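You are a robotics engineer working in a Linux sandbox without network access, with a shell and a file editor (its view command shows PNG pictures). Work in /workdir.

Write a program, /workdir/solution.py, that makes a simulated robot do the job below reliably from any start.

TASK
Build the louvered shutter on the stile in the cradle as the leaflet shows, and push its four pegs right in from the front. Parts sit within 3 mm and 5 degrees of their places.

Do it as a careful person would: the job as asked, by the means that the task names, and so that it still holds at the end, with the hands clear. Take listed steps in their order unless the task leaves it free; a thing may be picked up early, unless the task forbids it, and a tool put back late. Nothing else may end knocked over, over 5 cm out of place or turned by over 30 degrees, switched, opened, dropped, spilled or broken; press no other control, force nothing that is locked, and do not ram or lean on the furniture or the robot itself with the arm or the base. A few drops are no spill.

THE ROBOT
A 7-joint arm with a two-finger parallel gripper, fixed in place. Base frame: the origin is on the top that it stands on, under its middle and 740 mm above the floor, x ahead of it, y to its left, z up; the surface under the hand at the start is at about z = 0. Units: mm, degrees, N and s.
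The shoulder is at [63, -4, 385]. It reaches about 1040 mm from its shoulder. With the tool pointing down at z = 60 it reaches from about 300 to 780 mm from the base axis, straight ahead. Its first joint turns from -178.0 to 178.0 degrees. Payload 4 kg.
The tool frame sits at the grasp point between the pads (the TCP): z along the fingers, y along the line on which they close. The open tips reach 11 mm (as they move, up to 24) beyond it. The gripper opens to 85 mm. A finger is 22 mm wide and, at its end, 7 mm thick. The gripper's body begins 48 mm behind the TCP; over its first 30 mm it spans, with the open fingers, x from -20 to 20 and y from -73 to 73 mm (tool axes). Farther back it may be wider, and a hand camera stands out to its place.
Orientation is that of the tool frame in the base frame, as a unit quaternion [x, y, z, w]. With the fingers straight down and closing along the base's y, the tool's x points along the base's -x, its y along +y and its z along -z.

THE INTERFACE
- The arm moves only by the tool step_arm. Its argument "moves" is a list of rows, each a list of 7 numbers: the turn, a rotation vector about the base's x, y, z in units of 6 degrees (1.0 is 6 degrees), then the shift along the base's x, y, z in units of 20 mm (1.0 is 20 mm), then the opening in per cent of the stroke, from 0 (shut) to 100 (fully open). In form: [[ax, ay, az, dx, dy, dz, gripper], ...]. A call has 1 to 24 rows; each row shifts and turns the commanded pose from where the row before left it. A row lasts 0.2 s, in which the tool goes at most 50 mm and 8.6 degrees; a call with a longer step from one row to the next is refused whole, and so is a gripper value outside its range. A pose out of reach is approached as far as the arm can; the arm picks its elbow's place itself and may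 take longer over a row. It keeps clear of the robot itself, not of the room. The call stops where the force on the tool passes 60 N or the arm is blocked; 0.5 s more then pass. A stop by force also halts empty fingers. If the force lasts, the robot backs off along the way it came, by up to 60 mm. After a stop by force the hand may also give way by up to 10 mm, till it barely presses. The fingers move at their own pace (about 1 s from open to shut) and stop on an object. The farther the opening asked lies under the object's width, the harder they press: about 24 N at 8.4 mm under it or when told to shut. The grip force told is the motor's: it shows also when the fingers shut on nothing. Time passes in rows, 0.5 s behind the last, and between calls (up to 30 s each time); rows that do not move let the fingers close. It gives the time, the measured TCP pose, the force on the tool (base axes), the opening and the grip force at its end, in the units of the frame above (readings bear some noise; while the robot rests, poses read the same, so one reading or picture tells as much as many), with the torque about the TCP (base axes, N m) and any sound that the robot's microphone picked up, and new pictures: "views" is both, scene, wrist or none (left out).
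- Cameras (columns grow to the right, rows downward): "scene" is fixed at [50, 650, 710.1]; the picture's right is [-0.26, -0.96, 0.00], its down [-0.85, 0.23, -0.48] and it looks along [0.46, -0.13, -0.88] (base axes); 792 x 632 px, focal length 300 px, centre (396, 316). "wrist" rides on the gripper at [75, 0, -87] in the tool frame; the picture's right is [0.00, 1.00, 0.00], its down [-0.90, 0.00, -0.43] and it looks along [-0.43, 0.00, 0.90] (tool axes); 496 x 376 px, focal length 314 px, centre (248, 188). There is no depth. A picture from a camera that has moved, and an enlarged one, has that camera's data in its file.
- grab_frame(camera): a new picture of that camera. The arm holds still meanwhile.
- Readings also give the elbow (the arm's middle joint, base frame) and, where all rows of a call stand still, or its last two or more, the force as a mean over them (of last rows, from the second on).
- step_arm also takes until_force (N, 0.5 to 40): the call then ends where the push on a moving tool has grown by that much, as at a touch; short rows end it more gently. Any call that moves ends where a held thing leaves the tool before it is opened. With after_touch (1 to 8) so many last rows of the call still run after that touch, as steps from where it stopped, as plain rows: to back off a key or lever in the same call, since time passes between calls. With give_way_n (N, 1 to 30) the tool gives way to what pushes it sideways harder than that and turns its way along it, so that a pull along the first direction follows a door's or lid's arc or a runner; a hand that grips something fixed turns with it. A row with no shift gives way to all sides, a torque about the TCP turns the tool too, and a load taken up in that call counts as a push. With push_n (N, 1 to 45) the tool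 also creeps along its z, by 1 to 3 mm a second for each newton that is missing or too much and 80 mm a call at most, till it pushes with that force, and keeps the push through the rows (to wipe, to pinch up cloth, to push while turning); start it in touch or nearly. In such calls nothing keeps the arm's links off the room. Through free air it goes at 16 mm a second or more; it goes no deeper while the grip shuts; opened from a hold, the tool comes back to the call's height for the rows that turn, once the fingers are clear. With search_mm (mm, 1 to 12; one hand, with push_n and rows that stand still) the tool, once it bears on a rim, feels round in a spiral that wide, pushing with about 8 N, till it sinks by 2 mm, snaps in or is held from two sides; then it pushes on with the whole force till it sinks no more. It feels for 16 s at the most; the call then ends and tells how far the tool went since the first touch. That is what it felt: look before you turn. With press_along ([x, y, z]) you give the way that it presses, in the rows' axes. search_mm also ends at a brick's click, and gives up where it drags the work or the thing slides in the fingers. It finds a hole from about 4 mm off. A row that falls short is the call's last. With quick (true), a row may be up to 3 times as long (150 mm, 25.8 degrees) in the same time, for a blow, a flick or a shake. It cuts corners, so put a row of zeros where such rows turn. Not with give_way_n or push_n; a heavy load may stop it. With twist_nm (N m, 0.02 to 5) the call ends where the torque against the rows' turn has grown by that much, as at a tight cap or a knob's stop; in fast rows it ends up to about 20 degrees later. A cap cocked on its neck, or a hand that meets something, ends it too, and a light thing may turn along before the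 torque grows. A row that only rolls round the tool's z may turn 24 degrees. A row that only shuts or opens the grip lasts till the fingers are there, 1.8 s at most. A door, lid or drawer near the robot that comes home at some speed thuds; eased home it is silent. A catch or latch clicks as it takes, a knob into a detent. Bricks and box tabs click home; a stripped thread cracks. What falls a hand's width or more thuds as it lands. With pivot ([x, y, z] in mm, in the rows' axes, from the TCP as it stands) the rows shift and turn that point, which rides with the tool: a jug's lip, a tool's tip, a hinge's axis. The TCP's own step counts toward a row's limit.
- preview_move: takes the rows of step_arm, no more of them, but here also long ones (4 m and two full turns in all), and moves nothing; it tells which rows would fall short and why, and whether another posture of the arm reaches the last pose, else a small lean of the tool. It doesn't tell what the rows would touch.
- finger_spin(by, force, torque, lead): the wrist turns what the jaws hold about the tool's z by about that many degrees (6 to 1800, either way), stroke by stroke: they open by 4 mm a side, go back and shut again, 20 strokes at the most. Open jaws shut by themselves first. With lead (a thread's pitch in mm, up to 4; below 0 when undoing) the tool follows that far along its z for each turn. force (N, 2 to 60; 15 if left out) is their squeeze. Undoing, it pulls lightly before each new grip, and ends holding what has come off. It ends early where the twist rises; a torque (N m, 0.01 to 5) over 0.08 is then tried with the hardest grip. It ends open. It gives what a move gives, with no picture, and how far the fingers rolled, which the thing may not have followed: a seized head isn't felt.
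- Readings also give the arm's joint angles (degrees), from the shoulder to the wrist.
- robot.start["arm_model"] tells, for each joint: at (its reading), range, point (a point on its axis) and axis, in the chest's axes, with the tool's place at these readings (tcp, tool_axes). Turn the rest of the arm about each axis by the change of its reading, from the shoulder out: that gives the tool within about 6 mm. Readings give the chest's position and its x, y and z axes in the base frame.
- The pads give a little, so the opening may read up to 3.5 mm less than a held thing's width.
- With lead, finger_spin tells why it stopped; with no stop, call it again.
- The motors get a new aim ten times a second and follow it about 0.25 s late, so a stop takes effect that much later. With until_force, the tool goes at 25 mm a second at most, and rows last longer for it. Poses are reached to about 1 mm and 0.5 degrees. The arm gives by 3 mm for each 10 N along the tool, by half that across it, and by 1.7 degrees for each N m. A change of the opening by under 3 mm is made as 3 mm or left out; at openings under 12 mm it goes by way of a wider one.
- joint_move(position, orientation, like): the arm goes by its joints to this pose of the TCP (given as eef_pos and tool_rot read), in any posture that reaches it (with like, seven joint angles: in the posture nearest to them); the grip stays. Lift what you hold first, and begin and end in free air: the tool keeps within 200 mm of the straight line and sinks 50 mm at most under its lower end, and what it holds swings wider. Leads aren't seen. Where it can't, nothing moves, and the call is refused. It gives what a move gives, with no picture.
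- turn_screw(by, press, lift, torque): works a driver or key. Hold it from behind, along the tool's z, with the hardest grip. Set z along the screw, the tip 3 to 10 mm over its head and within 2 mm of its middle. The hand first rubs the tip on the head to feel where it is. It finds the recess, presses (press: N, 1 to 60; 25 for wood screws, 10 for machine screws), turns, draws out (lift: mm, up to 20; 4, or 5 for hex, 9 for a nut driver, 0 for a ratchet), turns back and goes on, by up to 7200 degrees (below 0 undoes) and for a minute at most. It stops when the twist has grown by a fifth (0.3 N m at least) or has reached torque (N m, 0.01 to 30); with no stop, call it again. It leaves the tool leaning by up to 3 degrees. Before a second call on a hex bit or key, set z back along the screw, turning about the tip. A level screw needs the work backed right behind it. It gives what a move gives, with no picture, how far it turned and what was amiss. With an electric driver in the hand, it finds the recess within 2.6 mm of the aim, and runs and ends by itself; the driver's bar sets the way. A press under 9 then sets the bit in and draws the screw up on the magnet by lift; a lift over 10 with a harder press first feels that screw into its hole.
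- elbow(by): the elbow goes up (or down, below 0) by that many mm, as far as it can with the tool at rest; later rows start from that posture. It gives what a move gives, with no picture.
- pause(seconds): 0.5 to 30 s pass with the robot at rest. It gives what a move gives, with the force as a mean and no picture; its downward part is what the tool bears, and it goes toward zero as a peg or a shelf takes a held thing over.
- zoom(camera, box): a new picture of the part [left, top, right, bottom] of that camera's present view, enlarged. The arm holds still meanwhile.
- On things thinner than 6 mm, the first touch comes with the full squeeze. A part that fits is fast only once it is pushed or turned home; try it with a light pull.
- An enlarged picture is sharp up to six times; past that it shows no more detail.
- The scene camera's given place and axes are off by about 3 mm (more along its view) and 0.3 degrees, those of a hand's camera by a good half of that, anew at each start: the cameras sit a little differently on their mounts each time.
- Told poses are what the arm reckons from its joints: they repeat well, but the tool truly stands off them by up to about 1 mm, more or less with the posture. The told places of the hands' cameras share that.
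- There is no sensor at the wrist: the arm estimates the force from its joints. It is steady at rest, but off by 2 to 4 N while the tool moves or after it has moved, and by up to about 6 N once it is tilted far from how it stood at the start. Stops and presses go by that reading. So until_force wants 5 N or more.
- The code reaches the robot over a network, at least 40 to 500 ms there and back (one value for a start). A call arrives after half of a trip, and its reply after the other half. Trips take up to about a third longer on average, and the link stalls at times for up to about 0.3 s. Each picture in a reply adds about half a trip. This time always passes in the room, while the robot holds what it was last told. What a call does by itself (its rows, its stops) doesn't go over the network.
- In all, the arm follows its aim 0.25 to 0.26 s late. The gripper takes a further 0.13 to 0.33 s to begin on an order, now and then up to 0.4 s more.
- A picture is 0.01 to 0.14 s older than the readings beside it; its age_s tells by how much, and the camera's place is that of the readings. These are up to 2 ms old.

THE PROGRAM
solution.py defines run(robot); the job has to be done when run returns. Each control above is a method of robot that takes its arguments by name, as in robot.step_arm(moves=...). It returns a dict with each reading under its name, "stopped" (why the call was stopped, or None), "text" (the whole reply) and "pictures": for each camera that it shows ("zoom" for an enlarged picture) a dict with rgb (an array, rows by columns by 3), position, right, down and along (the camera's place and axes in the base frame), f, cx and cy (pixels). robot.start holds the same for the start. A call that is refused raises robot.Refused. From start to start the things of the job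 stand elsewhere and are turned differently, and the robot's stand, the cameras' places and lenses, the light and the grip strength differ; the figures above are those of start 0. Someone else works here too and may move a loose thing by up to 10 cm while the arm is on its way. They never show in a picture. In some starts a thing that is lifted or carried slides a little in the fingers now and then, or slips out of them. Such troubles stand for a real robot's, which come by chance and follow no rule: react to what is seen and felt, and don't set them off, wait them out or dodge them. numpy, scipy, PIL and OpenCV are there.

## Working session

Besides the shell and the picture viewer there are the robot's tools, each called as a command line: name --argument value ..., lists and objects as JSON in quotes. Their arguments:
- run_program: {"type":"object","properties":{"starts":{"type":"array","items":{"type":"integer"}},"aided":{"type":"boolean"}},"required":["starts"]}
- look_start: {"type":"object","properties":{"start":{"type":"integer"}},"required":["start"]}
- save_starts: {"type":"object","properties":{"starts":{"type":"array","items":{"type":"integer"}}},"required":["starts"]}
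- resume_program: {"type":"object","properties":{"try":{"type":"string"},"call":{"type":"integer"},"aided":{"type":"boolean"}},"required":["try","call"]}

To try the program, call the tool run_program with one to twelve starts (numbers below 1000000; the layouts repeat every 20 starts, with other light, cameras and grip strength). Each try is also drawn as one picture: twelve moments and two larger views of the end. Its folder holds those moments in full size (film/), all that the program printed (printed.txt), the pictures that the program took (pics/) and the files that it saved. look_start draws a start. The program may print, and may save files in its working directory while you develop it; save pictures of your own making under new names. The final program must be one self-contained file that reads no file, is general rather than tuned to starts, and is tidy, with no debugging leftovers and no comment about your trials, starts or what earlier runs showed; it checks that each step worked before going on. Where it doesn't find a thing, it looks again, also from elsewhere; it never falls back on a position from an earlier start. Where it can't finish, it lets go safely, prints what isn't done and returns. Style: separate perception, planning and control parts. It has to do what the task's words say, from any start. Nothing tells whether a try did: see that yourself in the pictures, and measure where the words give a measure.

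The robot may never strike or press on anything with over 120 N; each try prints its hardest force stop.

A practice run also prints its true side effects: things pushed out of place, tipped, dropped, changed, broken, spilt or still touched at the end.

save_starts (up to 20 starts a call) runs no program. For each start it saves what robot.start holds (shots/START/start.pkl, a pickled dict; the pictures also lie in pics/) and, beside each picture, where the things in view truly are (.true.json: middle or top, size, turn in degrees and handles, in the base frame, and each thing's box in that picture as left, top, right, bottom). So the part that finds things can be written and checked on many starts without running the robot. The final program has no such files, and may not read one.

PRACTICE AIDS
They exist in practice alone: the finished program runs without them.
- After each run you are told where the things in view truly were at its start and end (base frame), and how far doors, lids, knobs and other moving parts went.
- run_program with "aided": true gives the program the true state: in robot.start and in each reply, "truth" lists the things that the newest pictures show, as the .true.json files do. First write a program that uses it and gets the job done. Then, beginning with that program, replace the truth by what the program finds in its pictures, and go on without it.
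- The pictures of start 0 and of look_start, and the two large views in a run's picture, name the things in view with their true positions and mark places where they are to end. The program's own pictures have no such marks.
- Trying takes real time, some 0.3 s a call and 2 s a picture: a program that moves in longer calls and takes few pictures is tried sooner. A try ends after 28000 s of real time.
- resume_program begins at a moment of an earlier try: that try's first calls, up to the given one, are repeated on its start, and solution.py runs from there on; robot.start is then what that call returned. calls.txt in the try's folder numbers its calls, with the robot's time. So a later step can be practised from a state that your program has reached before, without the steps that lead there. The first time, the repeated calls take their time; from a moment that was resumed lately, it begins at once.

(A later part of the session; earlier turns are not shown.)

run_program --starts '[47,30,31,32,33,34,35,36]'

```text
start 47: the program ran to its end; ended at 1165 s after 546 calls; force stops 0; side effects: none; picture: runs/030_start47/film.png
truly, at the start (base frame, mm): upper shutter stile middle [141.0, -212.0, 18.0], turned 159.0 degrees; tenoned shutter rail middle [272.0, 545.0, 15.0], turned 84.0 degrees; tenoned shutter rail middle [301.0, 649.0, 15.0], turned 85.0 degrees; louver slat middle [308.0, -90.0, 15.0], turned 93.0 degrees; louver slat middle [335.0, -30.0, 15.0], turned 84.0 degrees; louver slat middle [318.0, 30.0, 15.0], turned 90.0 degrees; louver slat middle [311.0, 100.0, 15.0], turned 90.0 degrees; louver slat middle [327.0, 153.0, 15.0], turned 88.0 degrees; louver slat middle [335.0, 219.0, 15.0], turned 90.0 degrees; louver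 slat middle [316.0, 269.0, 15.0], turned 91.0 degrees; louver slat middle [304.0, 322.0, 15.0], turned 86.0 degrees; louver slat middle [307.0, 387.0, 15.0], turned 94.0 degrees; louver slat middle [320.0, 462.0, 15.0], turned 83.0 degrees; square walnut peg middle [153.0, 473.0, 8.0], turned 103.0 degrees; square walnut peg middle [141.0, 539.0, 8.0], turned 87.0 degrees; square walnut peg middle [144.0, 607.0, 8.0], turned -40.0 degrees
truly, at the end (base frame, mm): upper shutter stile middle [165.0, 209.0, 196.0], turned -90.0 degrees; tenoned shutter rail middle [165.0, 37.0, 116.0], turned -90.0 degrees; tenoned shutter rail middle [165.0, 382.0, 116.0], turned 90.0 degrees; louver slat middle [165.0, 137.0, 116.0], turned -55.0 degrees; louver slat middle [165.0, 108.0, 116.0], turned 125.0 degrees; louver slat middle [165.0, 166.0, 116.0], turned 125.0 degrees; louver slat middle [165.0, 195.0, 116.0], turned -55.0 degrees; louver slat middle [165.0, 79.0, 116.0], turned -55.0 degrees; louver slat middle [165.0, 224.0, 116.0], turned 125.0 degrees; louver slat middle [165.0, 253.0, 116.0], turned -55.0 degrees; louver slat middle [165.0, 282.0, 116.0], turned -55.0 degrees; louver slat middle [165.0, 311.0, 116.0], turned 125.0 degrees; louver slat middle [165.0, 340.0, 116.0], turned -55.0 degrees; square walnut peg middle [176.0, 38.0, 37.0], turned 90.0 degrees; square walnut peg middle [175.0, 382.0, 37.0], turned 90.0 degrees; square walnut peg middle [176.0, 37.0, 195.0], turned 90.0 degrees
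calls 546 time 1164.3

start 30: the program ran to its end; ended at 1547 s after 710 calls; force stops 0; side effects: none; picture: runs/030_start30/film.png
truly, at the start (base frame, mm): upper shutter stile middle [178.0, -199.0, 18.0], turned -169.0 degrees; tenoned shutter rail middle [417.0, 575.0, 15.0], turned 97.0 degrees; tenoned shutter rail middle [385.0, 710.0, 15.0], turned 86.0 degrees; louver slat middle [351.0, -72.0, 12.0], turned 113.0 degrees; louver slat middle [402.0, 29.0, 15.0], turned 87.0 degrees; louver slat middle [418.0, 80.0, 15.0], turned 90.0 degrees; louver slat middle [421.0, 134.0, 15.0], turned 95.0 degrees; louver slat middle [438.0, 210.0, 15.0], turned 91.0 degrees; louver slat middle [434.0, 265.0, 15.0], turned 93.0 degrees; louver slat middle [430.0, 324.0, 15.0], turned 93.0 degrees; louver slat middle [418.0, 380.0, 15.0], turned 90.0 degrees; louver slat middle [412.0, 441.0, 15.0], turned 91.0 degrees; louver slat middle [423.0, 493.0, 15.0], turned 89.0 degrees; square walnut peg middle [166.0, 493.0, 8.0], turned -68.0 degrees; square walnut peg middle [226.0, 586.0, 8.0], turned 59.0 degrees; square walnut peg middle [165.0, 632.0, 8.0], turned 97.0 degrees
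truly, at the end (base frame, mm): upper shutter stile middle [265.0, 260.0, 196.0], turned -90.0 degrees; tenoned shutter rail middle [265.0, 88.0, 116.0], turned 90.0 degrees; tenoned shutter rail middle [265.0, 432.0, 116.0], turned 90.0 degrees; louver slat middle [265.0, 130.0, 116.0], turned -55.0 degrees; louver slat middle [265.0, 158.0, 116.0], turned -55.0 degrees; louver slat middle [265.0, 188.0, 116.0], turned -55.0 degrees; louver slat middle [265.0, 217.0, 116.0], turned -55.0 degrees; louver slat middle [265.0, 246.0, 116.0], turned -55.0 degrees; louver slat middle [265.0, 275.0, 116.0], turned -55.0 degrees; louver slat middle [265.0, 304.0, 116.0], turned -55.0 degrees; louver slat middle [265.0, 333.0, 116.0], turned -55.0 degrees; louver slat middle [265.0, 362.0, 116.0], turned -55.0 degrees; louver slat middle [265.0, 391.0, 116.0], turned -55.0 degrees; square walnut peg middle [276.0, 88.0, 195.0], turned 90.0 degrees; square walnut peg middle [275.0, 432.0, 37.0], turned 90.0 degrees; square walnut peg middle [276.0, 88.0, 37.0], turned 90.0 degrees
rail 1: the rail slipped out of the fingers
slat 4: the slat slipped out of the fingers
slat 9: the slat slipped out of the fingers
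peg 3: the fingers missed the peg
calls 710 time 1546.3

start 31: the program ran to its end; ended at 1439 s after 633 calls; force stops 0; side effects: none; picture: runs/030_start31/film.png
truly, at the start (base frame, mm): upper shutter stile middle [277.0, -193.0, 18.0], turned 170.0 degrees; tenoned shutter rail middle [448.0, 581.0, 15.0], turned 83.0 degrees; tenoned shutter rail middle [460.0, 727.0, 15.0], turned 100.0 degrees; louver slat middle [455.0, -58.0, 15.0], turned 85.0 degrees; louver slat middle [455.0, 0.0, 15.0], turned 89.0 degrees; louver slat middle [451.0, 71.0, 15.0], turned 91.0 degrees; louver slat middle [454.0, 123.0, 15.0], turned 89.0 degrees; louver slat middle [475.0, 204.0, 15.0], turned 89.0 degrees; louver slat middle [468.0, 264.0, 15.0], turned 87.0 degrees; louver slat middle [468.0, 320.0, 15.0], turned 89.0 degrees; louver slat middle [476.0, 382.0, 15.0], turned 96.0 degrees; louver slat middle [468.0, 440.0, 15.0], turned 92.0 degrees; louver slat middle [477.0, 492.0, 15.0], turned 89.0 degrees; square walnut peg middle [309.0, 611.0, 8.0], turned 99.0 degrees; square walnut peg middle [238.0, 751.0, 8.0], turned 66.0 degrees; lower shutter stile middle [315.0, 260.0, 36.0], turned 90.0 degrees
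truly, at the end (base frame, mm): upper shutter stile middle [315.0, 260.0, 196.0], turned -90.0 degrees; tenoned shutter rail middle [315.0, 88.0, 116.0], turned 90.0 degrees; tenoned shutter rail middle [315.0, 432.0, 116.0], turned 90.0 degrees; louver slat middle [315.0, 130.0, 116.0], turned 125.0 degrees; louver slat middle [315.0, 159.0, 116.0], turned -55.0 degrees; louver slat middle [315.0, 188.0, 116.0], turned -55.0 degrees; louver slat middle [315.0, 217.0, 116.0], turned -55.0 degrees; louver slat middle [315.0, 246.0, 116.0], turned 125.0 degrees; louver slat middle [315.0, 275.0, 116.0], turned -55.0 degrees; louver slat middle [315.0, 304.0, 116.0], turned -55.0 degrees; louver slat middle [315.0, 333.0, 116.0], turned -55.0 degrees; louver slat middle [315.0, 362.0, 116.0], turned 125.0 degrees; louver slat middle [315.0, 391.0, 116.0], turned -55.0 degrees; square walnut peg middle [325.0, 433.0, 37.0], turned 90.0 degrees; square walnut peg middle [325.0, 88.0, 195.0], turned 90.0 degrees; square walnut peg middle [326.0, 89.0, 37.0], turned 90.0 degrees
slat 5: the slat slipped out of the fingers
slat 8: the slat slipped out of the fingers
peg 2: the peg slipped out of the fingers
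calls 633 time 1438.3

start 32: the program ran to its end; ended at 1975 s after 833 calls; force stops 0; side effects: none; picture: runs/030_start32/film.png
truly, at the start (base frame, mm): upper shutter stile middle [314.0, -104.0, 18.0], turned -158.0 degrees; tenoned shutter rail middle [462.0, 698.0, 15.0], turned 83.0 degrees; tenoned shutter rail middle [446.0, 785.0, 15.0], turned 80.0 degrees; louver slat middle [351.0, 29.0, 9.0], turned 95.0 degrees; louver slat middle [463.0, 111.0, 15.0], turned 92.0 degrees; louver slat middle [462.0, 179.0, 15.0], turned 90.0 degrees; louver slat middle [453.0, 238.0, 15.0], turned 87.0 degrees; louver slat middle [447.0, 294.0, 15.0], turned 92.0 degrees; louver slat middle [452.0, 362.0, 15.0], turned 94.0 degrees; louver slat middle [464.0, 417.0, 15.0], turned 90.0 degrees; louver slat middle [446.0, 480.0, 15.0], turned 88.0 degrees; louver slat middle [482.0, 540.0, 15.0], turned 87.0 degrees; louver slat middle [463.0, 602.0, 15.0], turned 92.0 degrees; square walnut peg middle [226.0, 530.0, 8.0], turned -27.0 degrees; square walnut peg middle [341.0, 588.0, 8.0], turned 97.0 degrees; square walnut peg middle [251.0, 652.0, 8.0], turned 101.0 degrees
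truly, at the end (base frame, mm): upper shutter stile middle [315.0, 360.0, 196.0], turned 90.0 degrees; tenoned shutter rail middle [315.0, 189.0, 116.0], turned 90.0 degrees; tenoned shutter rail middle [315.0, 533.0, 116.0], turned 90.0 degrees; louver slat middle [315.0, 230.0, 116.0], turned -55.0 degrees; louver slat middle [315.0, 259.0, 116.0], turned 125.0 degrees; louver slat middle [315.0, 491.0, 116.0], turned -55.0 degrees; louver slat middle [315.0, 288.0, 116.0], turned -55.0 degrees; louver slat middle [315.0, 317.0, 116.0], turned -55.0 degrees; louver slat middle [315.0, 346.0, 116.0], turned 125.0 degrees; louver slat middle [315.0, 375.0, 116.0], turned 125.0 degrees; louver slat middle [315.0, 404.0, 116.0], turned -55.0 degrees; louver slat middle [315.0, 433.0, 116.0], turned -55.0 degrees; louver slat middle [315.0, 462.0, 116.0], turned 125.0 degrees; square walnut peg middle [325.0, 189.0, 37.0], turned -180.0 degrees; square walnut peg middle [341.0, 588.0, 8.0], turned 97.0 degrees; square walnut peg middle [325.0, 532.0, 37.0], turned 90.0 degrees
rail 2: the rail is not where it was
rail 2: the rail slipped out of the fingers
slat 8: the slat slipped out of the fingers
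slat 9: the slat slipped out of the fingers
slat 10: the slat slipped out of the fingers
peg 1: the peg slipped out of the fingers
peg 4: no clear route
peg 4: no clear route
peg 4: no clear route
peg 4: no clear route
peg 4: no clear route
peg 4: no clear route
peg 4: no clear route
FAILED at peg 4
calls 833 time 1973.6

start 33: the program ran to its end; ended at 1089 s after 590 calls; force stops 0; side effects: none; picture: runs/030_start33/film.png
truly, at the start (base frame, mm): upper shutter stile middle [264.0, -196.0, 18.0], turned 179.0 degrees; tenoned shutter rail middle [472.0, 594.0, 15.0], turned 87.0 degrees; tenoned shutter rail middle [477.0, 716.0, 15.0], turned 97.0 degrees; louver slat middle [460.0, -56.0, 15.0], turned 106.0 degrees; louver slat middle [480.0, 15.0, 15.0], turned 92.0 degrees; louver slat middle [487.0, 82.0, 15.0], turned 95.0 degrees; louver slat middle [468.0, 140.0, 15.0], turned 92.0 degrees; louver slat middle [460.0, 204.0, 15.0], turned 86.0 degrees; louver slat middle [455.0, 262.0, 15.0], turned 94.0 degrees; louver slat middle [456.0, 319.0, 15.0], turned 93.0 degrees; louver slat middle [469.0, 381.0, 15.0], turned 95.0 degrees; louver slat middle [478.0, 441.0, 15.0], turned 95.0 degrees; louver slat middle [484.0, 506.0, 15.0], turned 81.0 degrees; square walnut peg middle [257.0, 488.0, 8.0], turned 46.0 degrees; square walnut peg middle [248.0, 543.0, 8.0], turned -118.0 degrees; square walnut peg middle [247.0, 685.0, 8.0], turned 89.0 degrees
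truly, at the end (base frame, mm): upper shutter stile middle [315.0, 260.0, 196.0], turned -90.0 degrees; tenoned shutter rail middle [315.0, 89.0, 116.0], turned 90.0 degrees; tenoned shutter rail middle [315.0, 433.0, 116.0], turned 90.0 degrees; louver slat middle [316.0, 217.0, 116.0], turned 125.0 degrees; louver slat middle [316.0, 130.0, 116.0], turned -55.0 degrees; louver slat middle [315.0, 159.0, 116.0], turned -55.0 degrees; louver slat middle [315.0, 188.0, 116.0], turned -55.0 degrees; louver slat middle [315.0, 391.0, 116.0], turned 125.0 degrees; louver slat middle [316.0, 246.0, 116.0], turned -55.0 degrees; louver slat middle [315.0, 275.0, 116.0], turned 125.0 degrees; louver slat middle [315.0, 304.0, 116.0], turned -55.0 degrees; louver slat middle [315.0, 333.0, 116.0], turned -55.0 degrees; louver slat middle [315.0, 362.0, 116.0], turned -55.0 degrees; square walnut peg middle [325.0, 433.0, 195.0], turned 90.0 degrees; square walnut peg middle [326.0, 89.0, 37.0], turned 90.0 degrees; square walnut peg middle [325.0, 432.0, 37.0], turned 90.0 degrees
peg 1: the peg is not where it was
peg 3: the arm fell short of its goal
calls 590 time 1088.8

start 34: the program ran to its end; ended at 1447 s after 689 calls; force stops 0; side effects: none; picture: runs/030_start34/film.png
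truly, at the start (base frame, mm): upper shutter stile middle [152.0, -293.0, 18.0], turned 136.0 degrees; tenoned shutter rail middle [711.0, 183.0, 15.0], turned 27.0 degrees; tenoned shutter rail middle [808.0, 258.0, 15.0], turned 40.0 degrees; louver slat middle [226.0, -245.0, 11.0], turned 52.0 degrees; louver slat middle [347.0, -269.0, 15.0], turned 49.0 degrees; louver slat middle [400.0, -220.0, 15.0], turned 38.0 degrees; louver slat middle [428.0, -147.0, 15.0], turned 47.0 degrees; louver slat middle [472.0, -115.0, 15.0], turned 43.0 degrees; louver slat middle [530.0, -81.0, 15.0], turned 45.0 degrees; louver slat middle [557.0, -34.0, 15.0], turned 43.0 degrees; louver slat middle [602.0, 8.0, 15.0], turned 39.0 degrees; louver slat middle [645.0, 46.0, 15.0], turned 45.0 degrees; louver slat middle [669.0, 96.0, 15.0], turned 42.0 degrees; square walnut peg middle [559.0, 226.0, 8.0], turned 0.0 degrees; square walnut peg middle [529.0, 278.0, 8.0], turned -53.0 degrees; square walnut peg middle [662.0, 337.0, 8.0], turned 67.0 degrees
truly, at the end (base frame, mm): upper shutter stile middle [407.0, 32.0, 196.0], turned -135.0 degrees; tenoned shutter rail middle [285.0, -89.0, 116.0], turned 45.0 degrees; tenoned shutter rail middle [529.0, 154.0, 116.0], turned 45.0 degrees; louver slat middle [315.0, -60.0, 116.0], turned -100.0 degrees; louver slat middle [335.0, -40.0, 116.0], turned -100.0 degrees; louver slat middle [356.0, -19.0, 116.0], turned -100.0 degrees; louver slat middle [377.0, 1.0, 116.0], turned 80.0 degrees; louver slat middle [458.0, 83.0, 116.0], turned 80.0 degrees; louver slat middle [397.0, 22.0, 116.0], turned 80.0 degrees; louver slat middle [417.0, 42.0, 116.0], turned -100.0 degrees; louver slat middle [438.0, 63.0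, 116.0], turned -100.0 degrees; louver slat middle [500.0, 124.0, 116.0], turned -100.0 degrees; louver slat middle [479.0, 104.0, 116.0], turned 80.0 degrees; square walnut peg middle [536.0, 147.0, 195.0], turned -135.0 degrees; square walnut peg middle [293.0, -97.0, 37.0], turned 45.0 degrees; square walnut peg middle [536.0, 146.0, 37.0], turned 45.0 degrees
slat 6: the slat slipped out of the fingers
upper stile: the upper stile does not go on
peg 4: the peg slipped out of the fingers
calls 689 time 1446.1

start 35: the program ran to its end; ended at 1094 s after 541 calls; force stops 0; side effects: none; picture: runs/030_start35/film.png
truly, at the start (base frame, mm): upper shutter stile middle [180.0, -203.0, 18.0], turned -168.0 degrees; tenoned shutter rail middle [367.0, 604.0, 15.0], turned 91.0 degrees; tenoned shutter rail middle [360.0, 711.0, 15.0], turned 106.0 degrees; louver slat middle [364.0, -52.0, 15.0], turned 88.0 degrees; louver slat middle [385.0, 16.0, 15.0], turned 85.0 degrees; louver slat middle [344.0, 73.0, 15.0], turned 88.0 degrees; louver slat middle [386.0, 145.0, 15.0], turned 87.0 degrees; louver slat middle [372.0, 207.0, 15.0], turned 89.0 degrees; louver slat middle [385.0, 266.0, 15.0], turned 86.0 degrees; louver slat middle [368.0, 320.0, 15.0], turned 89.0 degrees; louver slat middle [357.0, 377.0, 15.0], turned 96.0 degrees; louver slat middle [368.0, 440.0, 15.0], turned 92.0 degrees; louver slat middle [383.0, 514.0, 15.0], turned 83.0 degrees; square walnut peg middle [212.0, 569.0, 8.0], turned 78.0 degrees; square walnut peg middle [217.0, 618.0, 8.0], turned 78.0 degrees; square walnut peg middle [159.0, 732.0, 8.0], turned 97.0 degrees
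truly, at the end (base frame, mm): upper shutter stile middle [215.0, 260.0, 196.0], turned -90.0 degrees; tenoned shutter rail middle [215.0, 88.0, 116.0], turned 90.0 degrees; tenoned shutter rail middle [215.0, 432.0, 116.0], turned 90.0 degrees; louver slat middle [215.0, 130.0, 116.0], turned -55.0 degrees; louver slat middle [215.0, 158.0, 116.0], turned -55.0 degrees; louver slat middle [215.0, 188.0, 116.0], turned -55.0 degrees; louver slat middle [215.0, 216.0, 116.0], turned -55.0 degrees; louver slat middle [215.0, 246.0, 116.0], turned -55.0 degrees; louver slat middle [215.0, 275.0, 116.0], turned -55.0 degrees; louver slat middle [215.0, 303.0, 116.0], turned -55.0 degrees; louver slat middle [215.0, 333.0, 116.0], turned 125.0 degrees; louver slat middle [215.0, 361.0, 116.0], turned -55.0 degrees; louver slat middle [215.0, 391.0, 116.0], turned -55.0 degrees; square walnut peg middle [226.0, 88.0, 37.0], turned 90.0 degrees; square walnut peg middle [225.0, 432.0, 37.0], turned 90.0 degrees; square walnut peg middle [226.0, 88.0, 195.0], turned 90.0 degrees
calls 541 time 1093.4

start 36: the program ran to its end; ended at 1317 s after 621 calls; force stops 0; side effects: none; picture: runs/030_start36/film.png
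truly, at the start (base frame, mm): upper shutter stile middle [306.0, -140.0, 18.0], turned 174.0 degrees; tenoned shutter rail middle [448.0, 572.0, 15.0], turned 90.0 degrees; tenoned shutter rail middle [456.0, 705.0, 15.0], turned 62.0 degrees; louver slat middle [460.0, -47.0, 15.0], turned 97.0 degrees; louver slat middle [459.0, 28.0, 15.0], turned 88.0 degrees; louver slat middle [456.0, 81.0, 15.0], turned 92.0 degrees; louver slat middle [468.0, 146.0, 15.0], turned 92.0 degrees; louver slat middle [450.0, 209.0, 15.0], turned 91.0 degrees; louver slat middle [447.0, 265.0, 15.0], turned 85.0 degrees; louver slat middle [465.0, 328.0, 15.0], turned 89.0 degrees; louver slat middle [455.0, 383.0, 15.0], turned 91.0 degrees; louver slat middle [473.0, 435.0, 15.0], turned 92.0 degrees; louver slat middle [477.0, 505.0, 15.0], turned 94.0 degrees; square walnut peg middle [296.0, 498.0, 8.0], turned 6.0 degrees; square walnut peg middle [355.0, 497.0, 8.0], turned 68.0 degrees; square walnut peg middle [314.0, 645.0, 8.0], turned 125.0 degrees
truly, at the end (base frame, mm): upper shutter stile middle [315.0, 261.0, 196.0], turned -90.0 degrees; tenoned shutter rail middle [315.0, 89.0, 116.0], turned 90.0 degrees; tenoned shutter rail middle [314.0, 432.0, 116.0], turned 90.0 degrees; louver slat middle [315.0, 130.0, 116.0], turned 125.0 degrees; louver slat middle [315.0, 275.0, 116.0], turned -55.0 degrees; louver slat middle [315.0, 304.0, 116.0], turned 125.0 degrees; louver slat middle [315.0, 159.0, 116.0], turned -55.0 degrees; louver slat middle [315.0, 188.0, 116.0], turned -55.0 degrees; louver slat middle [315.0, 217.0, 116.0], turned -55.0 degrees; louver slat middle [315.0, 246.0, 116.0], turned -55.0 degrees; louver slat middle [315.0, 333.0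, 116.0], turned -55.0 degrees; louver slat middle [315.0, 362.0, 116.0], turned -55.0 degrees; louver slat middle [315.0, 391.0, 116.0], turned -55.0 degrees; square walnut peg middle [325.0, 433.0, 37.0], turned 90.0 degrees; square walnut peg middle [325.0, 89.0, 195.0], turned 90.0 degrees; square walnut peg middle [325.0, 88.0, 37.0], turned 90.0 degrees
rail 2: the rail is not where it was
calls 621 time 1316.3
```

```bash
cd /workdir && for s in 47 30 31 32 33 34 35 36; do echo "== $s: $(grep -h ' gap \| poke \| pinch ' runs/030_start$s/log.txt | awk '{printf "%s %s; ", $3,$4}')"; done; sed -n '/===== peg 1/,$p' runs/030_start32/log.txt | cut -c1-210 | grep -v "fit built" | tail -70
```

```text
== 47: poke -1.5; poke -1.1; pinch -0.5; pinch -0.5; gap 0.7; gap 0.3; gap 0.6; gap 0.8; 
== 30: poke -1.5; poke -3.2; pinch -0.3; pinch -0.3; gap 0.8; gap 1.2; gap 0.2; gap 0.6; 
== 31: poke -3.2; poke -1.8; pinch -0.5; pinch -0.5; gap 0.7; gap 1.0; gap 0.7; gap 1.2; 
== 32: poke -0.5; poke -1.0; pinch -0.5; 
== 33: poke -0.8; poke -1.0; pinch -0.4; pinch -0.4; gap 0.8; gap 0.8; gap 0.4; gap 0.5; 
== 34: poke -0.8; poke -0.6; pinch -0.4; pinch -0.4; gap 0.8; gap 1.6; gap 0.5; gap 0.9; 
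== 35: poke -0.2; poke -2.6; pinch -0.3; pinch -0.6; gap 0.8; gap 0.3; gap 0.1; gap 0.5; 
== 36: poke -1.6; poke -1.4; pinch -0.4; pinch -0.4; gap 0.9; gap 1.0; gap 1.1; gap 1.1; 
[657 1600] fit held peg [1.76 1.24 1.22] rv [-0.04 -7.07  0.41] sup 0.96 end 1.00 n 53
[659 1606] STOP stopped in row 11: the force on the tool changed by as much as was asked; the commanded pose now lies on the row's line, as far along as the tool got F [1.9, -1.0, -1.0]
[660 1607] feel 1.6 err [ 0.4 -0.1  1.2] F [ 1.9 -1.5  1.1] T [0.19, 0.39, 0.16]
[661 1609] opening 24.0 -> 23.9 grip 0.1
[666 1620] fit lying peg [-0.92 -1.13  0.  ] rv [ 0.    0.   -0.34] sup 0.92 end 0.90 n 85
[667 1624] feel 0.5 err [-0.  -0.1 -0. ] F [ 0.9 -1.2 -0.3] T [0.0, 0.28, -0.03]
[668 1626] opening 0 -> 16.0 grip 34.8
[673 1636] fit held peg [-1.69  0.11  0.99] rv [-0.02  0.39  0.17] sup 0.90 end 0.91 n 38
[676 1642] feel 1.4 err [ 1.1 -0.   0.7] F [ 2.  -0.3  2.8] T [-0.08, 0.49, 0.15]
[677 1644] feel -0.5 err [0.6 0.4 1. ] F [2.8 0.2 2.4] T [-0.15, 0.47, 0.09]
[678 1645] opening 21.0 -> 20.9 grip 0.0
[683 1655] feel 7.5 err [ 7.9 -0.1  0.5] F [12.9 -0.7  0.9] T [-0.04, 0.31, 0.1]
[684 1656] poke -0.5
[684 1656] ===== peg 2
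[688 1665] fit lying peg [-0.12 -0.57  0.  ] rv [0.   0.   0.27] sup 0.97 end 0.98 n 87
[689 1669] feel 0.6 err [-0.1  0.4  1. ] F [ 1.4 -0.2 -0.5] T [-0.09, 0.4, 0.31]
[690 1671] opening 0 -> 16.0 grip 34.4
[695 1680] fit held peg [0.08 0.06 1.63] rv [0.06 1.18 0.01] sup 0.96 end 1.00 n 46
[697 1685] feel 1.1 err [-0.2 -0.   1.2] F [ 1.6 -1.9  2.7] T [0.01, 0.46, 0.21]
[698 1687] opening 24.0 -> 23.9 grip 0.1
[702 1693] fit lying peg [0.78 0.1  0.  ] rv [ 0.    0.   -0.05] sup 0.92 end 0.90 n 85
[703 1696] feel 0.0 err [ 0.1 -0.7 -0.4] F [ 0.5 -2.5  0.1] T [0.25, 0.34, 0.02]
[704 1698] opening 0 -> 16.0 grip 35.0
[709 1708] fit held peg [-1.98 -0.02  1.19] rv [0.02 0.05 0.03] sup 0.93 end 0.95 n 39
[712 1714] feel 0.3 err [0.5 0.3 0.7] F [ 2.2 -0.1  1.9] T [0.01, 0.5, 0.07]
[713 1716] feel 0.7 err [ 1.2 -0.2  0.7] F [2.5 0.4 2.6] T [0.01, 0.37, 0.07]
[714 1718] opening 21.0 -> 20.9 grip 0.0
[719 1727] feel 7.0 err [7.4 0.2 2. ] F [10.4  1.2  1.6] T [-0.29, 0.33, -0.04]
[720 1729] poke -1.0
[720 1729] ===== peg 3
[723 1737] travel [200. 759.  78.] err [0.6 1.6 2.8] q [80 74  0 40  3 52 -7]
[724 1737] fit lying peg [ 0.11 -0.2   0.  ] rv [ 0.    0.   -0.46] sup 0.82 end 0.65 n 74
[725 1741] feel -3.0 err [ 0.7 -0.2 -0.2] F [ 1.2 -1.3  0.8] T [0.19, 0.17, 0.22]
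[726 1743] opening 0 -> 16.0 grip 34.5
[731 1751] fit held peg [-1.57 -0.74  0.58] rv [ 0.01 -2.19 -0.31] sup 0.89 end 0.85 n 41
[733 1757] feel 1.1 err [0.5 0.3 1. ] F [2.4 0.2 2.3] T [-0.02, 0.34, 0.23]
[734 1759] opening 24.0 -> 23.9 grip 0.0
[738 1766] fit lying peg [0.55 0.1  0.  ] rv [0.   0.   0.65] sup 0.94 end 0.93 n 83
[739 1770] feel 0.3 err [-0.3  0.   0.5] F [ 1.5 -0.2 -0.9] T [-0.08, 0.38, 0.16]
[740 1772] opening 0 -> 16.0 grip 34.8
[747 1786] fit held peg [-1.56  0.04  0.81] rv [ 0.03 -0.11 -0.1 ] sup 0.86 end 0.86 n 38
[750 1792] feel -0.4 err [-0.1  0.3 -0.2] F [ 2.3 -0.6 -1.8] T [0.09, 0.59, 0.0]
[751 1794] feel 0.3 err [ 0.2 -0.  -0.3] F [ 1.6  0.3 -0.1] T [-0.11, 0.45, 0.11]
[752 1796] opening 21.0 -> 20.9 grip 0.1
[756 1808] feel 0.0 err [-0.4  0.1  0.1] F [ 3.4  1.2 -0.3] T [-0.17, 0.61, 0.05]
[757 1814] opening 0 -> 47.5 grip 34.1
[758 1816] opening 85.0 -> 85.1 grip 0.0
[759 1817] pinch -0.5
[759 1817] ===== peg 4
[759 1817] PRINT peg 4: no clear route
[766 1830] REFUSED joint_move it found no way there; nothing moved
[771 1839] survey [] missing []
[771 1839] PRINT peg 4: no clear route
[778 1856] REFUSED joint_move it found no way there; nothing moved
[783 1866] survey [] missing []
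[783 1866] PRINT peg 4: no clear route
[790 1882] REFUSED joint_move it found no way there; nothing moved
[795 1891] survey [] missing []
[795 1891] PRINT peg 4: no clear route
[802 1907] REFUSED joint_move it found no way there; nothing moved
[807 1916] survey [] missing []
[807 1916] PRINT peg 4: no clear route
[814 1932] REFUSED joint_move it found no way there; nothing moved
[819 1942] survey [] missing []
[819 1942] PRINT peg 4: no clear route
[826 1958] REFUSED joint_move it found no way there; nothing moved
[831 1968] survey [] missing []
[831 1968] PRINT peg 4: no clear route
[831 1968] PRINT FAILED at peg 4
[833 1974] PRINT calls 833 time 1973.6
```

View /workdir/runs/030_start32/film.png

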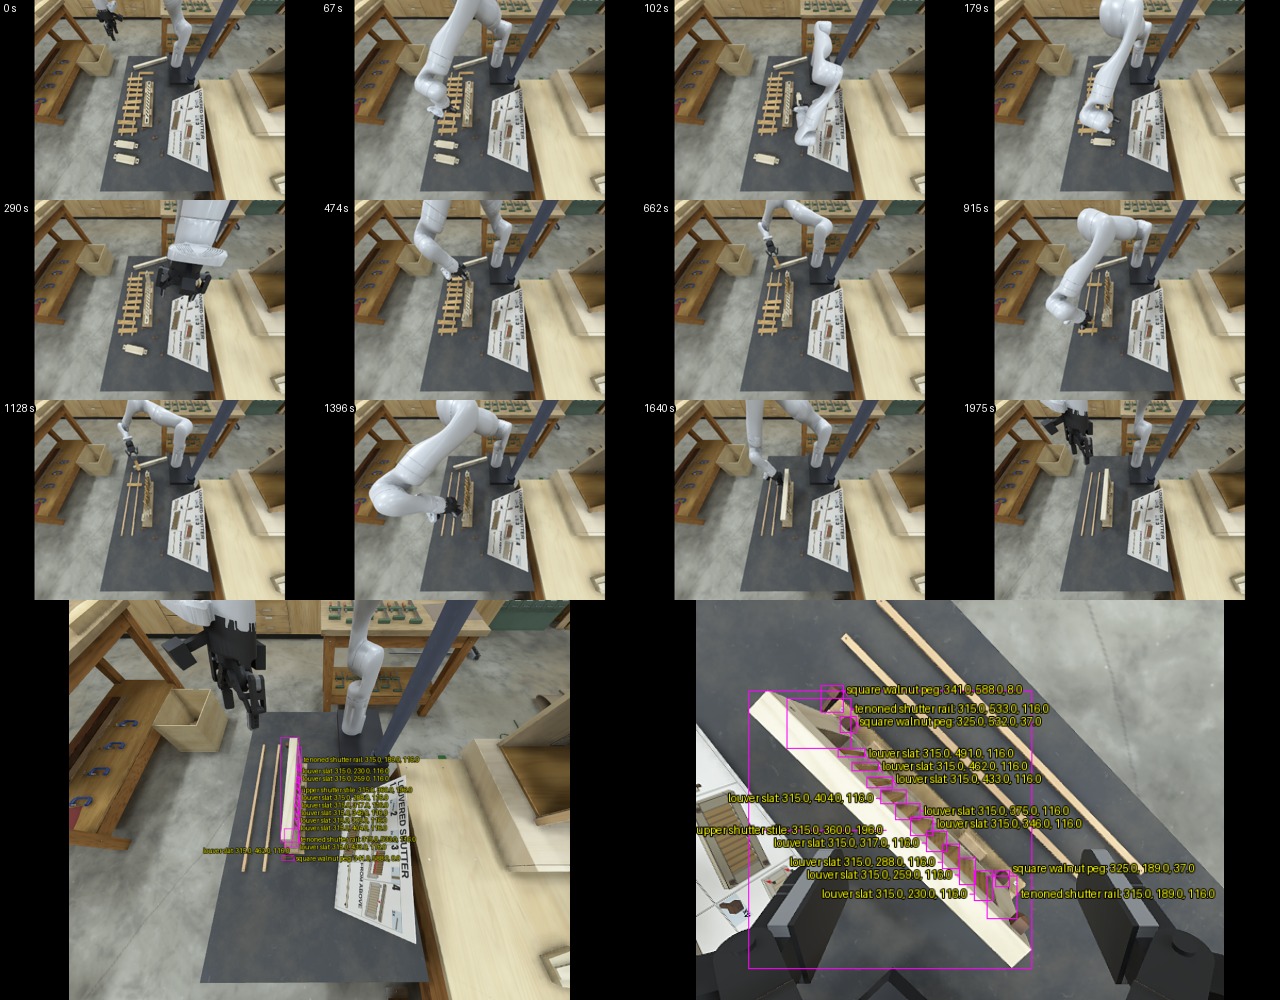

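```bash
cd /workdir && cat src/k_kin.py
```

```text
# =============================================================================
# Planning
# =============================================================================


class Setback(Exception):
    """A step did not work or cannot be planned."""


class Kinematics:
    """The arm as a ball shoulder, an elbow and a ball wrist."""

    SWIVELS = np.arange(-75.0, 76.0, 7.5)
    LIMIT_MARGIN = np.array([5.0, 5.0, 10.0, 3.0, 10.0, 4.0, 8.0])

    def __init__(self, start):
        model = start["arm_model"]
        points = np.array(model["point"]) + start["chest position"]
        tcp = np.array(model["tcp"]) + start["chest position"]
        self.shoulder = np.array([points[0, 0], points[0, 1], points[1, 2]])
        self.upper_arm = np.linalg.norm(points[3] - points[1])
        self.forearm = np.linalg.norm(points[5] - points[3])
        self.hand = np.linalg.norm(tcp - points[5])
        self.limits = np.array(model["range"])

    def outward(self, point):
        """The level direction from the shoulder to a point."""
        return unit((point - self.shoulder) * [1, 1, 0])

    def forward(self, joints):
        """Elbows, wrists, TCPs and tool axes for rows of joint angles."""
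        q = np.atleast_2d(joints) * [1, 1, -1, 1, -1, 1, -1]
        upper = Rotation.from_euler("ZYZ", q[:, :3], degrees=True)
        fore = upper * Rotation.from_euler("Y", q[:, 3:4], degrees=True)
        tool = fore * Rotation.from_euler("ZYZ", q[:, 4:] + [0, 0, 180], degrees=True)
        elbow = self.shoulder + self.upper_arm * upper.apply(EZ)
        wrist = elbow + self.forearm * fore.apply(EZ)
        return elbow, wrist, wrist + self.hand * tool.apply(EZ), tool.as_matrix()

    def solutions(self, pose):
        """Joint angles that reach the pose, limits aside: for each swivel of the elbow, two wrists."""
        reach = pose.p - self.hand * pose.z - self.shoulder
        span = np.linalg.norm(reach)
        bend = (span ** 2 - self.upper_arm ** 2 - self.forearm ** 2) / (2 * self.upper_arm * self.forearm)
        if not -1 < bend < 1 or np.hypot(*reach[:2]) < 100:
            return np.empty((0, 7))
        line = reach / span
        rise = unit(EZ - line * line[2])
        out = np.outer(cos(self.SWIVELS), rise) + np.outer(sin(self.SWIVELS), np.cross(line, rise))
        along = (self.upper_arm ** 2 - self.forearm ** 2 + span ** 2) / (2 * span)
        elbow = along * line + np.sqrt(self.upper_arm ** 2 - along ** 2) * out
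        upper, fore = unit(elbow), unit(reach - elbow)
        hinge = unit(np.cross(upper, fore))
        shoulder_axes = np.stack([np.cross(hinge, upper), hinge, upper], axis=2)
        fore_axes = np.stack([np.cross(hinge, fore), hinge, fore], axis=2)
        wrist_axes = fore_axes.transpose(0, 2, 1) @ pose.R @ np.diag([-1.0, -1.0, 1.0])
        shoulder = min(self._ball_angles(shoulder_axes), key=lambda q: np.abs(q[:, 2]).min())
        elbow_angle = np.full((len(upper), 1), np.degrees(np.arccos(bend)))
        joints = np.vstack([np.hstack([shoulder, elbow_angle, wrist]) for wrist in self._ball_angles(wrist_axes)])
        return (joints * [1, 1, -1, 1, -1, 1, -1] + 180) % 360 - 180

    def posture(self, pose, near=None):
        """The easiest joint angles that reach the pose well inside the limits, and their cost.

        With `near`, the way from those angles counts as well. Out of reach gives (None, inf).
        """
        joints = self.solutions(pose)
        if not len(joints) or joints[0, 3] < 14:
            return None, np.inf
        room = np.minimum(joints - self.limits[:, 0], self.limits[:, 1] - joints) - self.LIMIT_MARGIN
        cost = (np.abs(np.tile(self.SWIVELS, 2)) / 25 + np.abs(joints[:, 4]) / 150 + np.abs(joints[:, 6]) / 360
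                + 1.5 * ramp(joints[:, 5], 25, 0) + ramp(joints[:, 3], 40, 14) ** 2
                + (ramp(room, 12, 0) ** 2).sum(axis=1))
        if near is not None:
            cost += np.abs(joints - near)[:, 3:].sum(axis=1) / 400
        cost[room.min(axis=1) < 0] = np.inf
        best = cost.argmin()
        return (joints[best] if np.isfinite(cost[best]) else None), cost[best]

    def nearest(self, pose, near):
        """The joint angles for the pose that are nearest to those given, or None."""
        joints = self.solutions(pose)
        if not len(joints):
            return None
        gap = np.abs(joints - near) @ [0.2, 1, 0.2, 1, 1, 1, 1] + np.abs(np.tile(self.SWIVELS, 2))
        gap[np.minimum(joints - self.limits[:, 0], self.limits[:, 1] - joints).min(axis=1) < 2] = np.inf
        return joints[gap.argmin()] if np.isfinite(gap.min()) else None

    def sweep(self, first, last):
        """Tool poses and joint angles along an even turn of all joints, about 40 mm or 8 degrees apart."""
        travel = np.abs(last - first) @ [2.0, 2.0, 1.0, 1.5, 0.8, 0.8, 0.8]
        joints = np.linspace(first, last, 2 + int(max(np.abs(last - first).max() / 8, travel / 14)))[1:]
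        _, _, places, axes = self.forward(joints)
        return [(Pose(*place), q) for *place, q in zip(places, axes, joints)]

    @staticmethod
    def _ball_angles(axes):
        """Both sets of z-y-z angles for each of these rotation matrices."""
        first = np.arctan2(axes[:, 1, 2], axes[:, 0, 2])
        second = np.arccos(np.clip(axes[:, 2, 2], -1, 1))
        third = np.arctan2(axes[:, 2, 1], -axes[:, 2, 0])
        angles = np.degrees(np.column_stack([first, second, third]))
        flipped = (angles * [1, -1, 1] + [360, 180, 360]) % 360 - 180
        return angles, flipped


def straight(start, end, step=40.0, spin=7.5):
    """Poses along a straight line, at most `step` mm and `spin` degrees apart."""
    count = max(np.linalg.norm(end.p - start.p) / step, np.linalg.norm(rotvec_of(end.R @ start.R.T)) / spin)
    count = max(1, int(np.ceil(count)))
    return [start.toward(end, (i + 1) / count) for i in range(count)]


def leaning(out, lean):
    """Tool axes that point `lean` degrees from straight down toward `out`, the camera on that side."""
    z_axis, x_axis = sin(lean) * out - cos(lean) * EZ, cos(lean) * out + sin(lean) * EZ
    return np.column_stack([x_axis, np.cross(z_axis, x_axis), z_axis])


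def laden_skin(opening, held):
    """Points on the hand and on the part that it holds, if any, in the tool frame."""
    points = hand_skin(round(opening))
    return points if held is None else np.vstack([points, held.pose(held.kind.skin)])


class World:
    """What is known to stand where: fixtures by name, loose parts, and parts that are built in."""

    def __init__(self):
        self.fixtures = {}
        self.loose, self.built = [], []
        self.stile = None
        self.table_outline = None

    def solid(self, *without):
        parts = [part.solid for part in self.loose + self.built if part not in without]
        return sum(parts + list(self.fixtures.values()), TABLE)

    def all_of(self, kind):
        return [part for part in self.loose if part.kind is kind]

    def built_of(self, kind):
        return [part for part in self.built if part.kind is kind]

    def peg_in(self, stile, mortise):
        """The peg that was put in this hole, or None."""
        seat = peg_seat(stile, mortise)
        return next((peg for peg in self.built_of(PEG) if np.linalg.norm(peg.pose.p - seat.p) < 50), None)

    def missing(self, kind, held):
        """How many parts of this kind are neither built in, nor held, nor known to lie somewhere."""
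        return kind.count - [part.kind for part in self.loose + self.built + [held] if part].count(kind)

    def lookalikes(self, kind):
        """The known solids that could be taken for a part of this kind, or hide it."""
        cradle = Solid() if kind is PEG else self.fixtures["cradle"] + self.built[0].solid
        return sum([part.solid for part in self.loose + self.built[1:]], STAND + self.fixtures["leaflet"] + cradle)

    def mark_table(self):
        """Takes the area between the things that stand on the table as safe to lay parts on."""
        things = sum([part.solid for part in self.loose], self.fixtures["cradle"] + STAND)
        self.table_outline = ConvexHull(things.corners().reshape(-1, 3)[:, :2]).equations

    def overhang(self, points):
        """How far each point lies outside that area; below zero if inside."""
        return (points[..., :2] @ self.table_outline[:, :2].T + self.table_outline[:, 2]).max(axis=-1)


class Planner:
    """Checks poses against the world, and finds viewpoints."""

    LINK_RADIUS = 50.0

    def __init__(self, kinematics, world):
        self.kinematics, self.world = kinematics, world

    def hand_clearance(self, pose, opening, obstacles, held=None):
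        """The least distance of the hand, and of a part held in it, from the obstacles."""
        return (obstacles + STAND).near(pose.p, 260).distance(pose(laden_skin(opening, held))).min()

    def link_clearance(self, joints, obstacles):
        elbow, wrist, tcp, _ = (values[0] for values in self.kinematics.forward(joints))
        links = (self.kinematics.shoulder, elbow), (elbow, wrist), (wrist, (wrist + tcp) / 2)
        points = np.vstack([np.linspace(start, end, 9) for start, end in links])
        return obstacles.distance(points).min() - self.LINK_RADIUS

    def cost(self, pose, opening, obstacles, margin, near=None, held=None):
        """How awkward the pose is for the arm; infinite if out of reach or too near something."""
        joints, cost = self.kinematics.posture(pose, near)
        if joints is None or self.link_clearance(joints, obstacles) < 15:
            return np.inf
        return cost if self.hand_clearance(pose, opening, obstacles, held) >= margin else np.inf

    def viewpoints(self, points, distance, joints, opening, yaws=(0, 30, -30, 60, -60, 90, -90), unlike=()):
        """Poses from which the hand camera sees these points from about that far, best first.

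        The camera keeps away from the places that it is to be `unlike`.
        """
        target, obstacles = points.mean(axis=0), self.world.solid(*self.world.loose)
        sight = np.array([-sin(20), 0, cos(20)])
        choices = []
        for yaw, lean in itertools.product(yaws, (20, 5, -10, 35, 50)):
            axes = leaning(turn(yaw * EZ) @ self.kinematics.outward(target), lean)
            pose = Pose(target - axes @ (LENS.p + distance * sight), axes)
            eye = pose(LENS.p)
            hidden = (obstacles.grown(-1) + STAND).hides(eye, points).mean()
            sameness = sum(ramp(angle_between(eye - target, place - target), 50, 5) for place in unlike)
            cost = self.cost(pose, opening, self.world.solid(), 20, joints)
            choices.append((cost + abs(lean - 20) / 25 + 4 * hidden + 6 * sameness, pose))
        return [pose for cost, pose in sorted(choices, key=lambda choice: choice[0]) if np.isfinite(cost)]


class Trip:
    """The way of the hand to a goal: straight up, across by its joints, and straight down.

    A held part is kept low, over the table and away from the shutter, in case it slips.
    """

    MARGINS = (22.0, 12.0)
    LOOSE_LAYER = Solid.box((-2000, 2000), (-2000, 2000), (-500, 36))  # Where a moved part may lie unseen.
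    LEVELS = (0, 64, 85, 115, 150, 195, 245, 300, 360, 430)
    LANE_ENDS, LANE_YS, WIDE = 290.0, (-135.0, -175.0), 460.0

    def __init__(self, planner, start, joints, goal, opening, held):
        self.planner, self.kinematics, self.world = planner, planner.kinematics, planner.world
        self.opening, self.held, self.skin = opening, held, laden_skin(opening, held)
        self.start, self.first = start, joints
        self.goal, self.last = goal, self.kinematics.posture(goal, joints)[0]
        if self.last is None:
            raise Setback("a pose is out of reach")
        self.obstacles = self.world.solid() + self.LOOSE_LAYER
        self.rooms = [planner.hand_clearance(pose, opening, self.obstacles, held) - 2 for pose in (start, goal)]

    def stations(self):
        """Poses with their joint angles, from the top of the rise to the top of the descent."""
        for margin, lanes in itertools.product(self.MARGINS, self._lanes()):
            routes = [next(filter(None, (self._route(lane, level, margin) for level in self.LEVELS)), None)
                      for lane in lanes]
            if any(routes):
                return min(filter(None, routes), key=lambda route: route[0])[1]
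        raise Setback("no clear route")

    def _lanes(self):
        """Groups of lists of places for a held part to pass: none, in front of the cradle, or wide of the robot."""
        if self.held is None:
            return [[[]]]
        stile, ends = self.world.stile, [pose(self.held.pose.p) for pose in (self.start, self.goal)]
        xs = [np.clip(stile.local(end)[0], -self.LANE_ENDS, self.LANE_ENDS) for end in ends]
        pairs = [[stile([x, y, 0]) for x in xs] for y in self.LANE_YS]
        pairs += [[self.kinematics.shoulder + self.WIDE * self.kinematics.outward(end) for end in ends]]
        groups = [[pair[:1], pair[1:], pair] for pair in pairs]
        return [[[], *groups[0]], *groups[1:]]

    def _raised(self, pose, joints, level):
        """The pose lifted until all is above a level, and drawn in or out as the arm needs, with its joints."""
        lift = level - pose(self.skin)[:, 2].min()
        if lift < 1:
            return pose, joints
        for shift in (0, -40, 40, -80, 80, -130):
            raised = pose.shifted(lift * EZ + shift * self.kinematics.outward(pose.p))
            if self.kinematics.posture(raised)[0] is not None:
                return raised, self.kinematics.nearest(raised, joints)
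        return None, None

    def _between(self, up, over, lane):
        """Stations between two others, near enough to each other for the hand to keep to its line."""
        change = over[1] - up[1]
        count = (np.abs(change) / [70, 60, 90, 70, 90, 80, 400 if self.held is None else 110]).max()
        if self.held is None:
            shares = np.linspace(0, 1, int(count) + 2)[1:-1]
            _, _, places, axes = self.kinematics.forward(up[1] + np.append(shares, 0)[:, None] * change)
            return [(Pose(*place), up[1] + share * change) for *place, share in zip(places, axes, shares)]
        corners = np.array([up[0](self.held.pose.p), *lane, over[0](self.held.pose.p)]) * [1, 1, 0]
        marks = np.append(0, np.cumsum(np.linalg.norm(np.diff(corners, axis=0), axis=1) + 1))
        count, marks = max(count, marks[-1] / 330), marks / marks[-1]
        shares = np.concatenate([np.linspace(*pair, int(count * (pair[1] - pair[0])) + 2)[1:]
                                 for pair in zip(marks, marks[1:])])[:-1]
        stations = []
        for share in shares:
            _, _, (place,), (axes,) = self.kinematics.forward(up[1] + share * change)
            pose = Pose(place, axes)
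            spot = np.array([np.interp(share, marks, values) for values in corners.T])
            level = np.interp(share, (0, 1), [end(self.skin)[:, 2].min() for end, _ in (up, over)])
            pose = pose.shifted((spot - pose(self.held.pose.p)) * [1, 1, 0] + (level - pose(self.skin)[:, 2].min()) * EZ)
            stations.append((pose, self.kinematics.nearest(pose, up[1] + share * change)))
        return stations

    def _clear(self, pose, joints, needed):
        return (self.planner.link_clearance(joints, self.obstacles) >= min(needed, 10)
                and self.planner.hand_clearance(pose, self.opening, self.obstacles, self.held) >= needed)

    def _room(self, pose):
        """The clearance that can be asked for at a pose, given what there is at the ends of the trip."""
        return min(room + 0.15 * np.linalg.norm(pose.p - end.p)
                   for end, room in zip((self.start, self.goal), self.rooms))

    def _route(self, lane, level, margin):
        """The risk and the stations of the route by a lane at a level, or None if it isn't clear."""
        up, over = self._raised(self.start, self.first, level), self._raised(self.goal, self.last, level)
        if up[1] is None or over[1] is None:
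            return None
        stations = [up, *self._between(up, over, lane), over]
        if any(joints is None for _, joints in stations):
            return None
        across = [step for (_, first), (_, last) in zip(stations, stations[1:])
                  for step in self.kinematics.sweep(first, last)][:-1]
        rise, descent = straight(self.start, up[0]), straight(self.goal, over[0])
        if (all(self._clear(pose, joints, min(margin, self._room(pose))) for pose, joints in across[::-1])
                and all(self._clear(pose, joints, min(6, room))
                        for leg, (_, joints), room in zip((rise, descent), (up, over), self.rooms) for pose in leg)):
            return self._risk(rise + [pose for pose, _ in across] + descent) + 3 * len(stations), stations
        return None

    def _risk(self, poses):
        """How badly the held part might land, summed over the poses."""
        if self.held is None:
            return 0.0
        middles = np.array([pose(self.held.pose.p) for pose in poses])
        x, y, _ = self.world.stile.local(middles).T
        over_shutter = ramp(np.abs(x), 290, 215) * ramp(y, -120, -50)
        return np.sum(middles[:, 2] / 150 + 2 * over_shutter + 8 * ramp(self.world.overhang(middles), -25, 50))
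```

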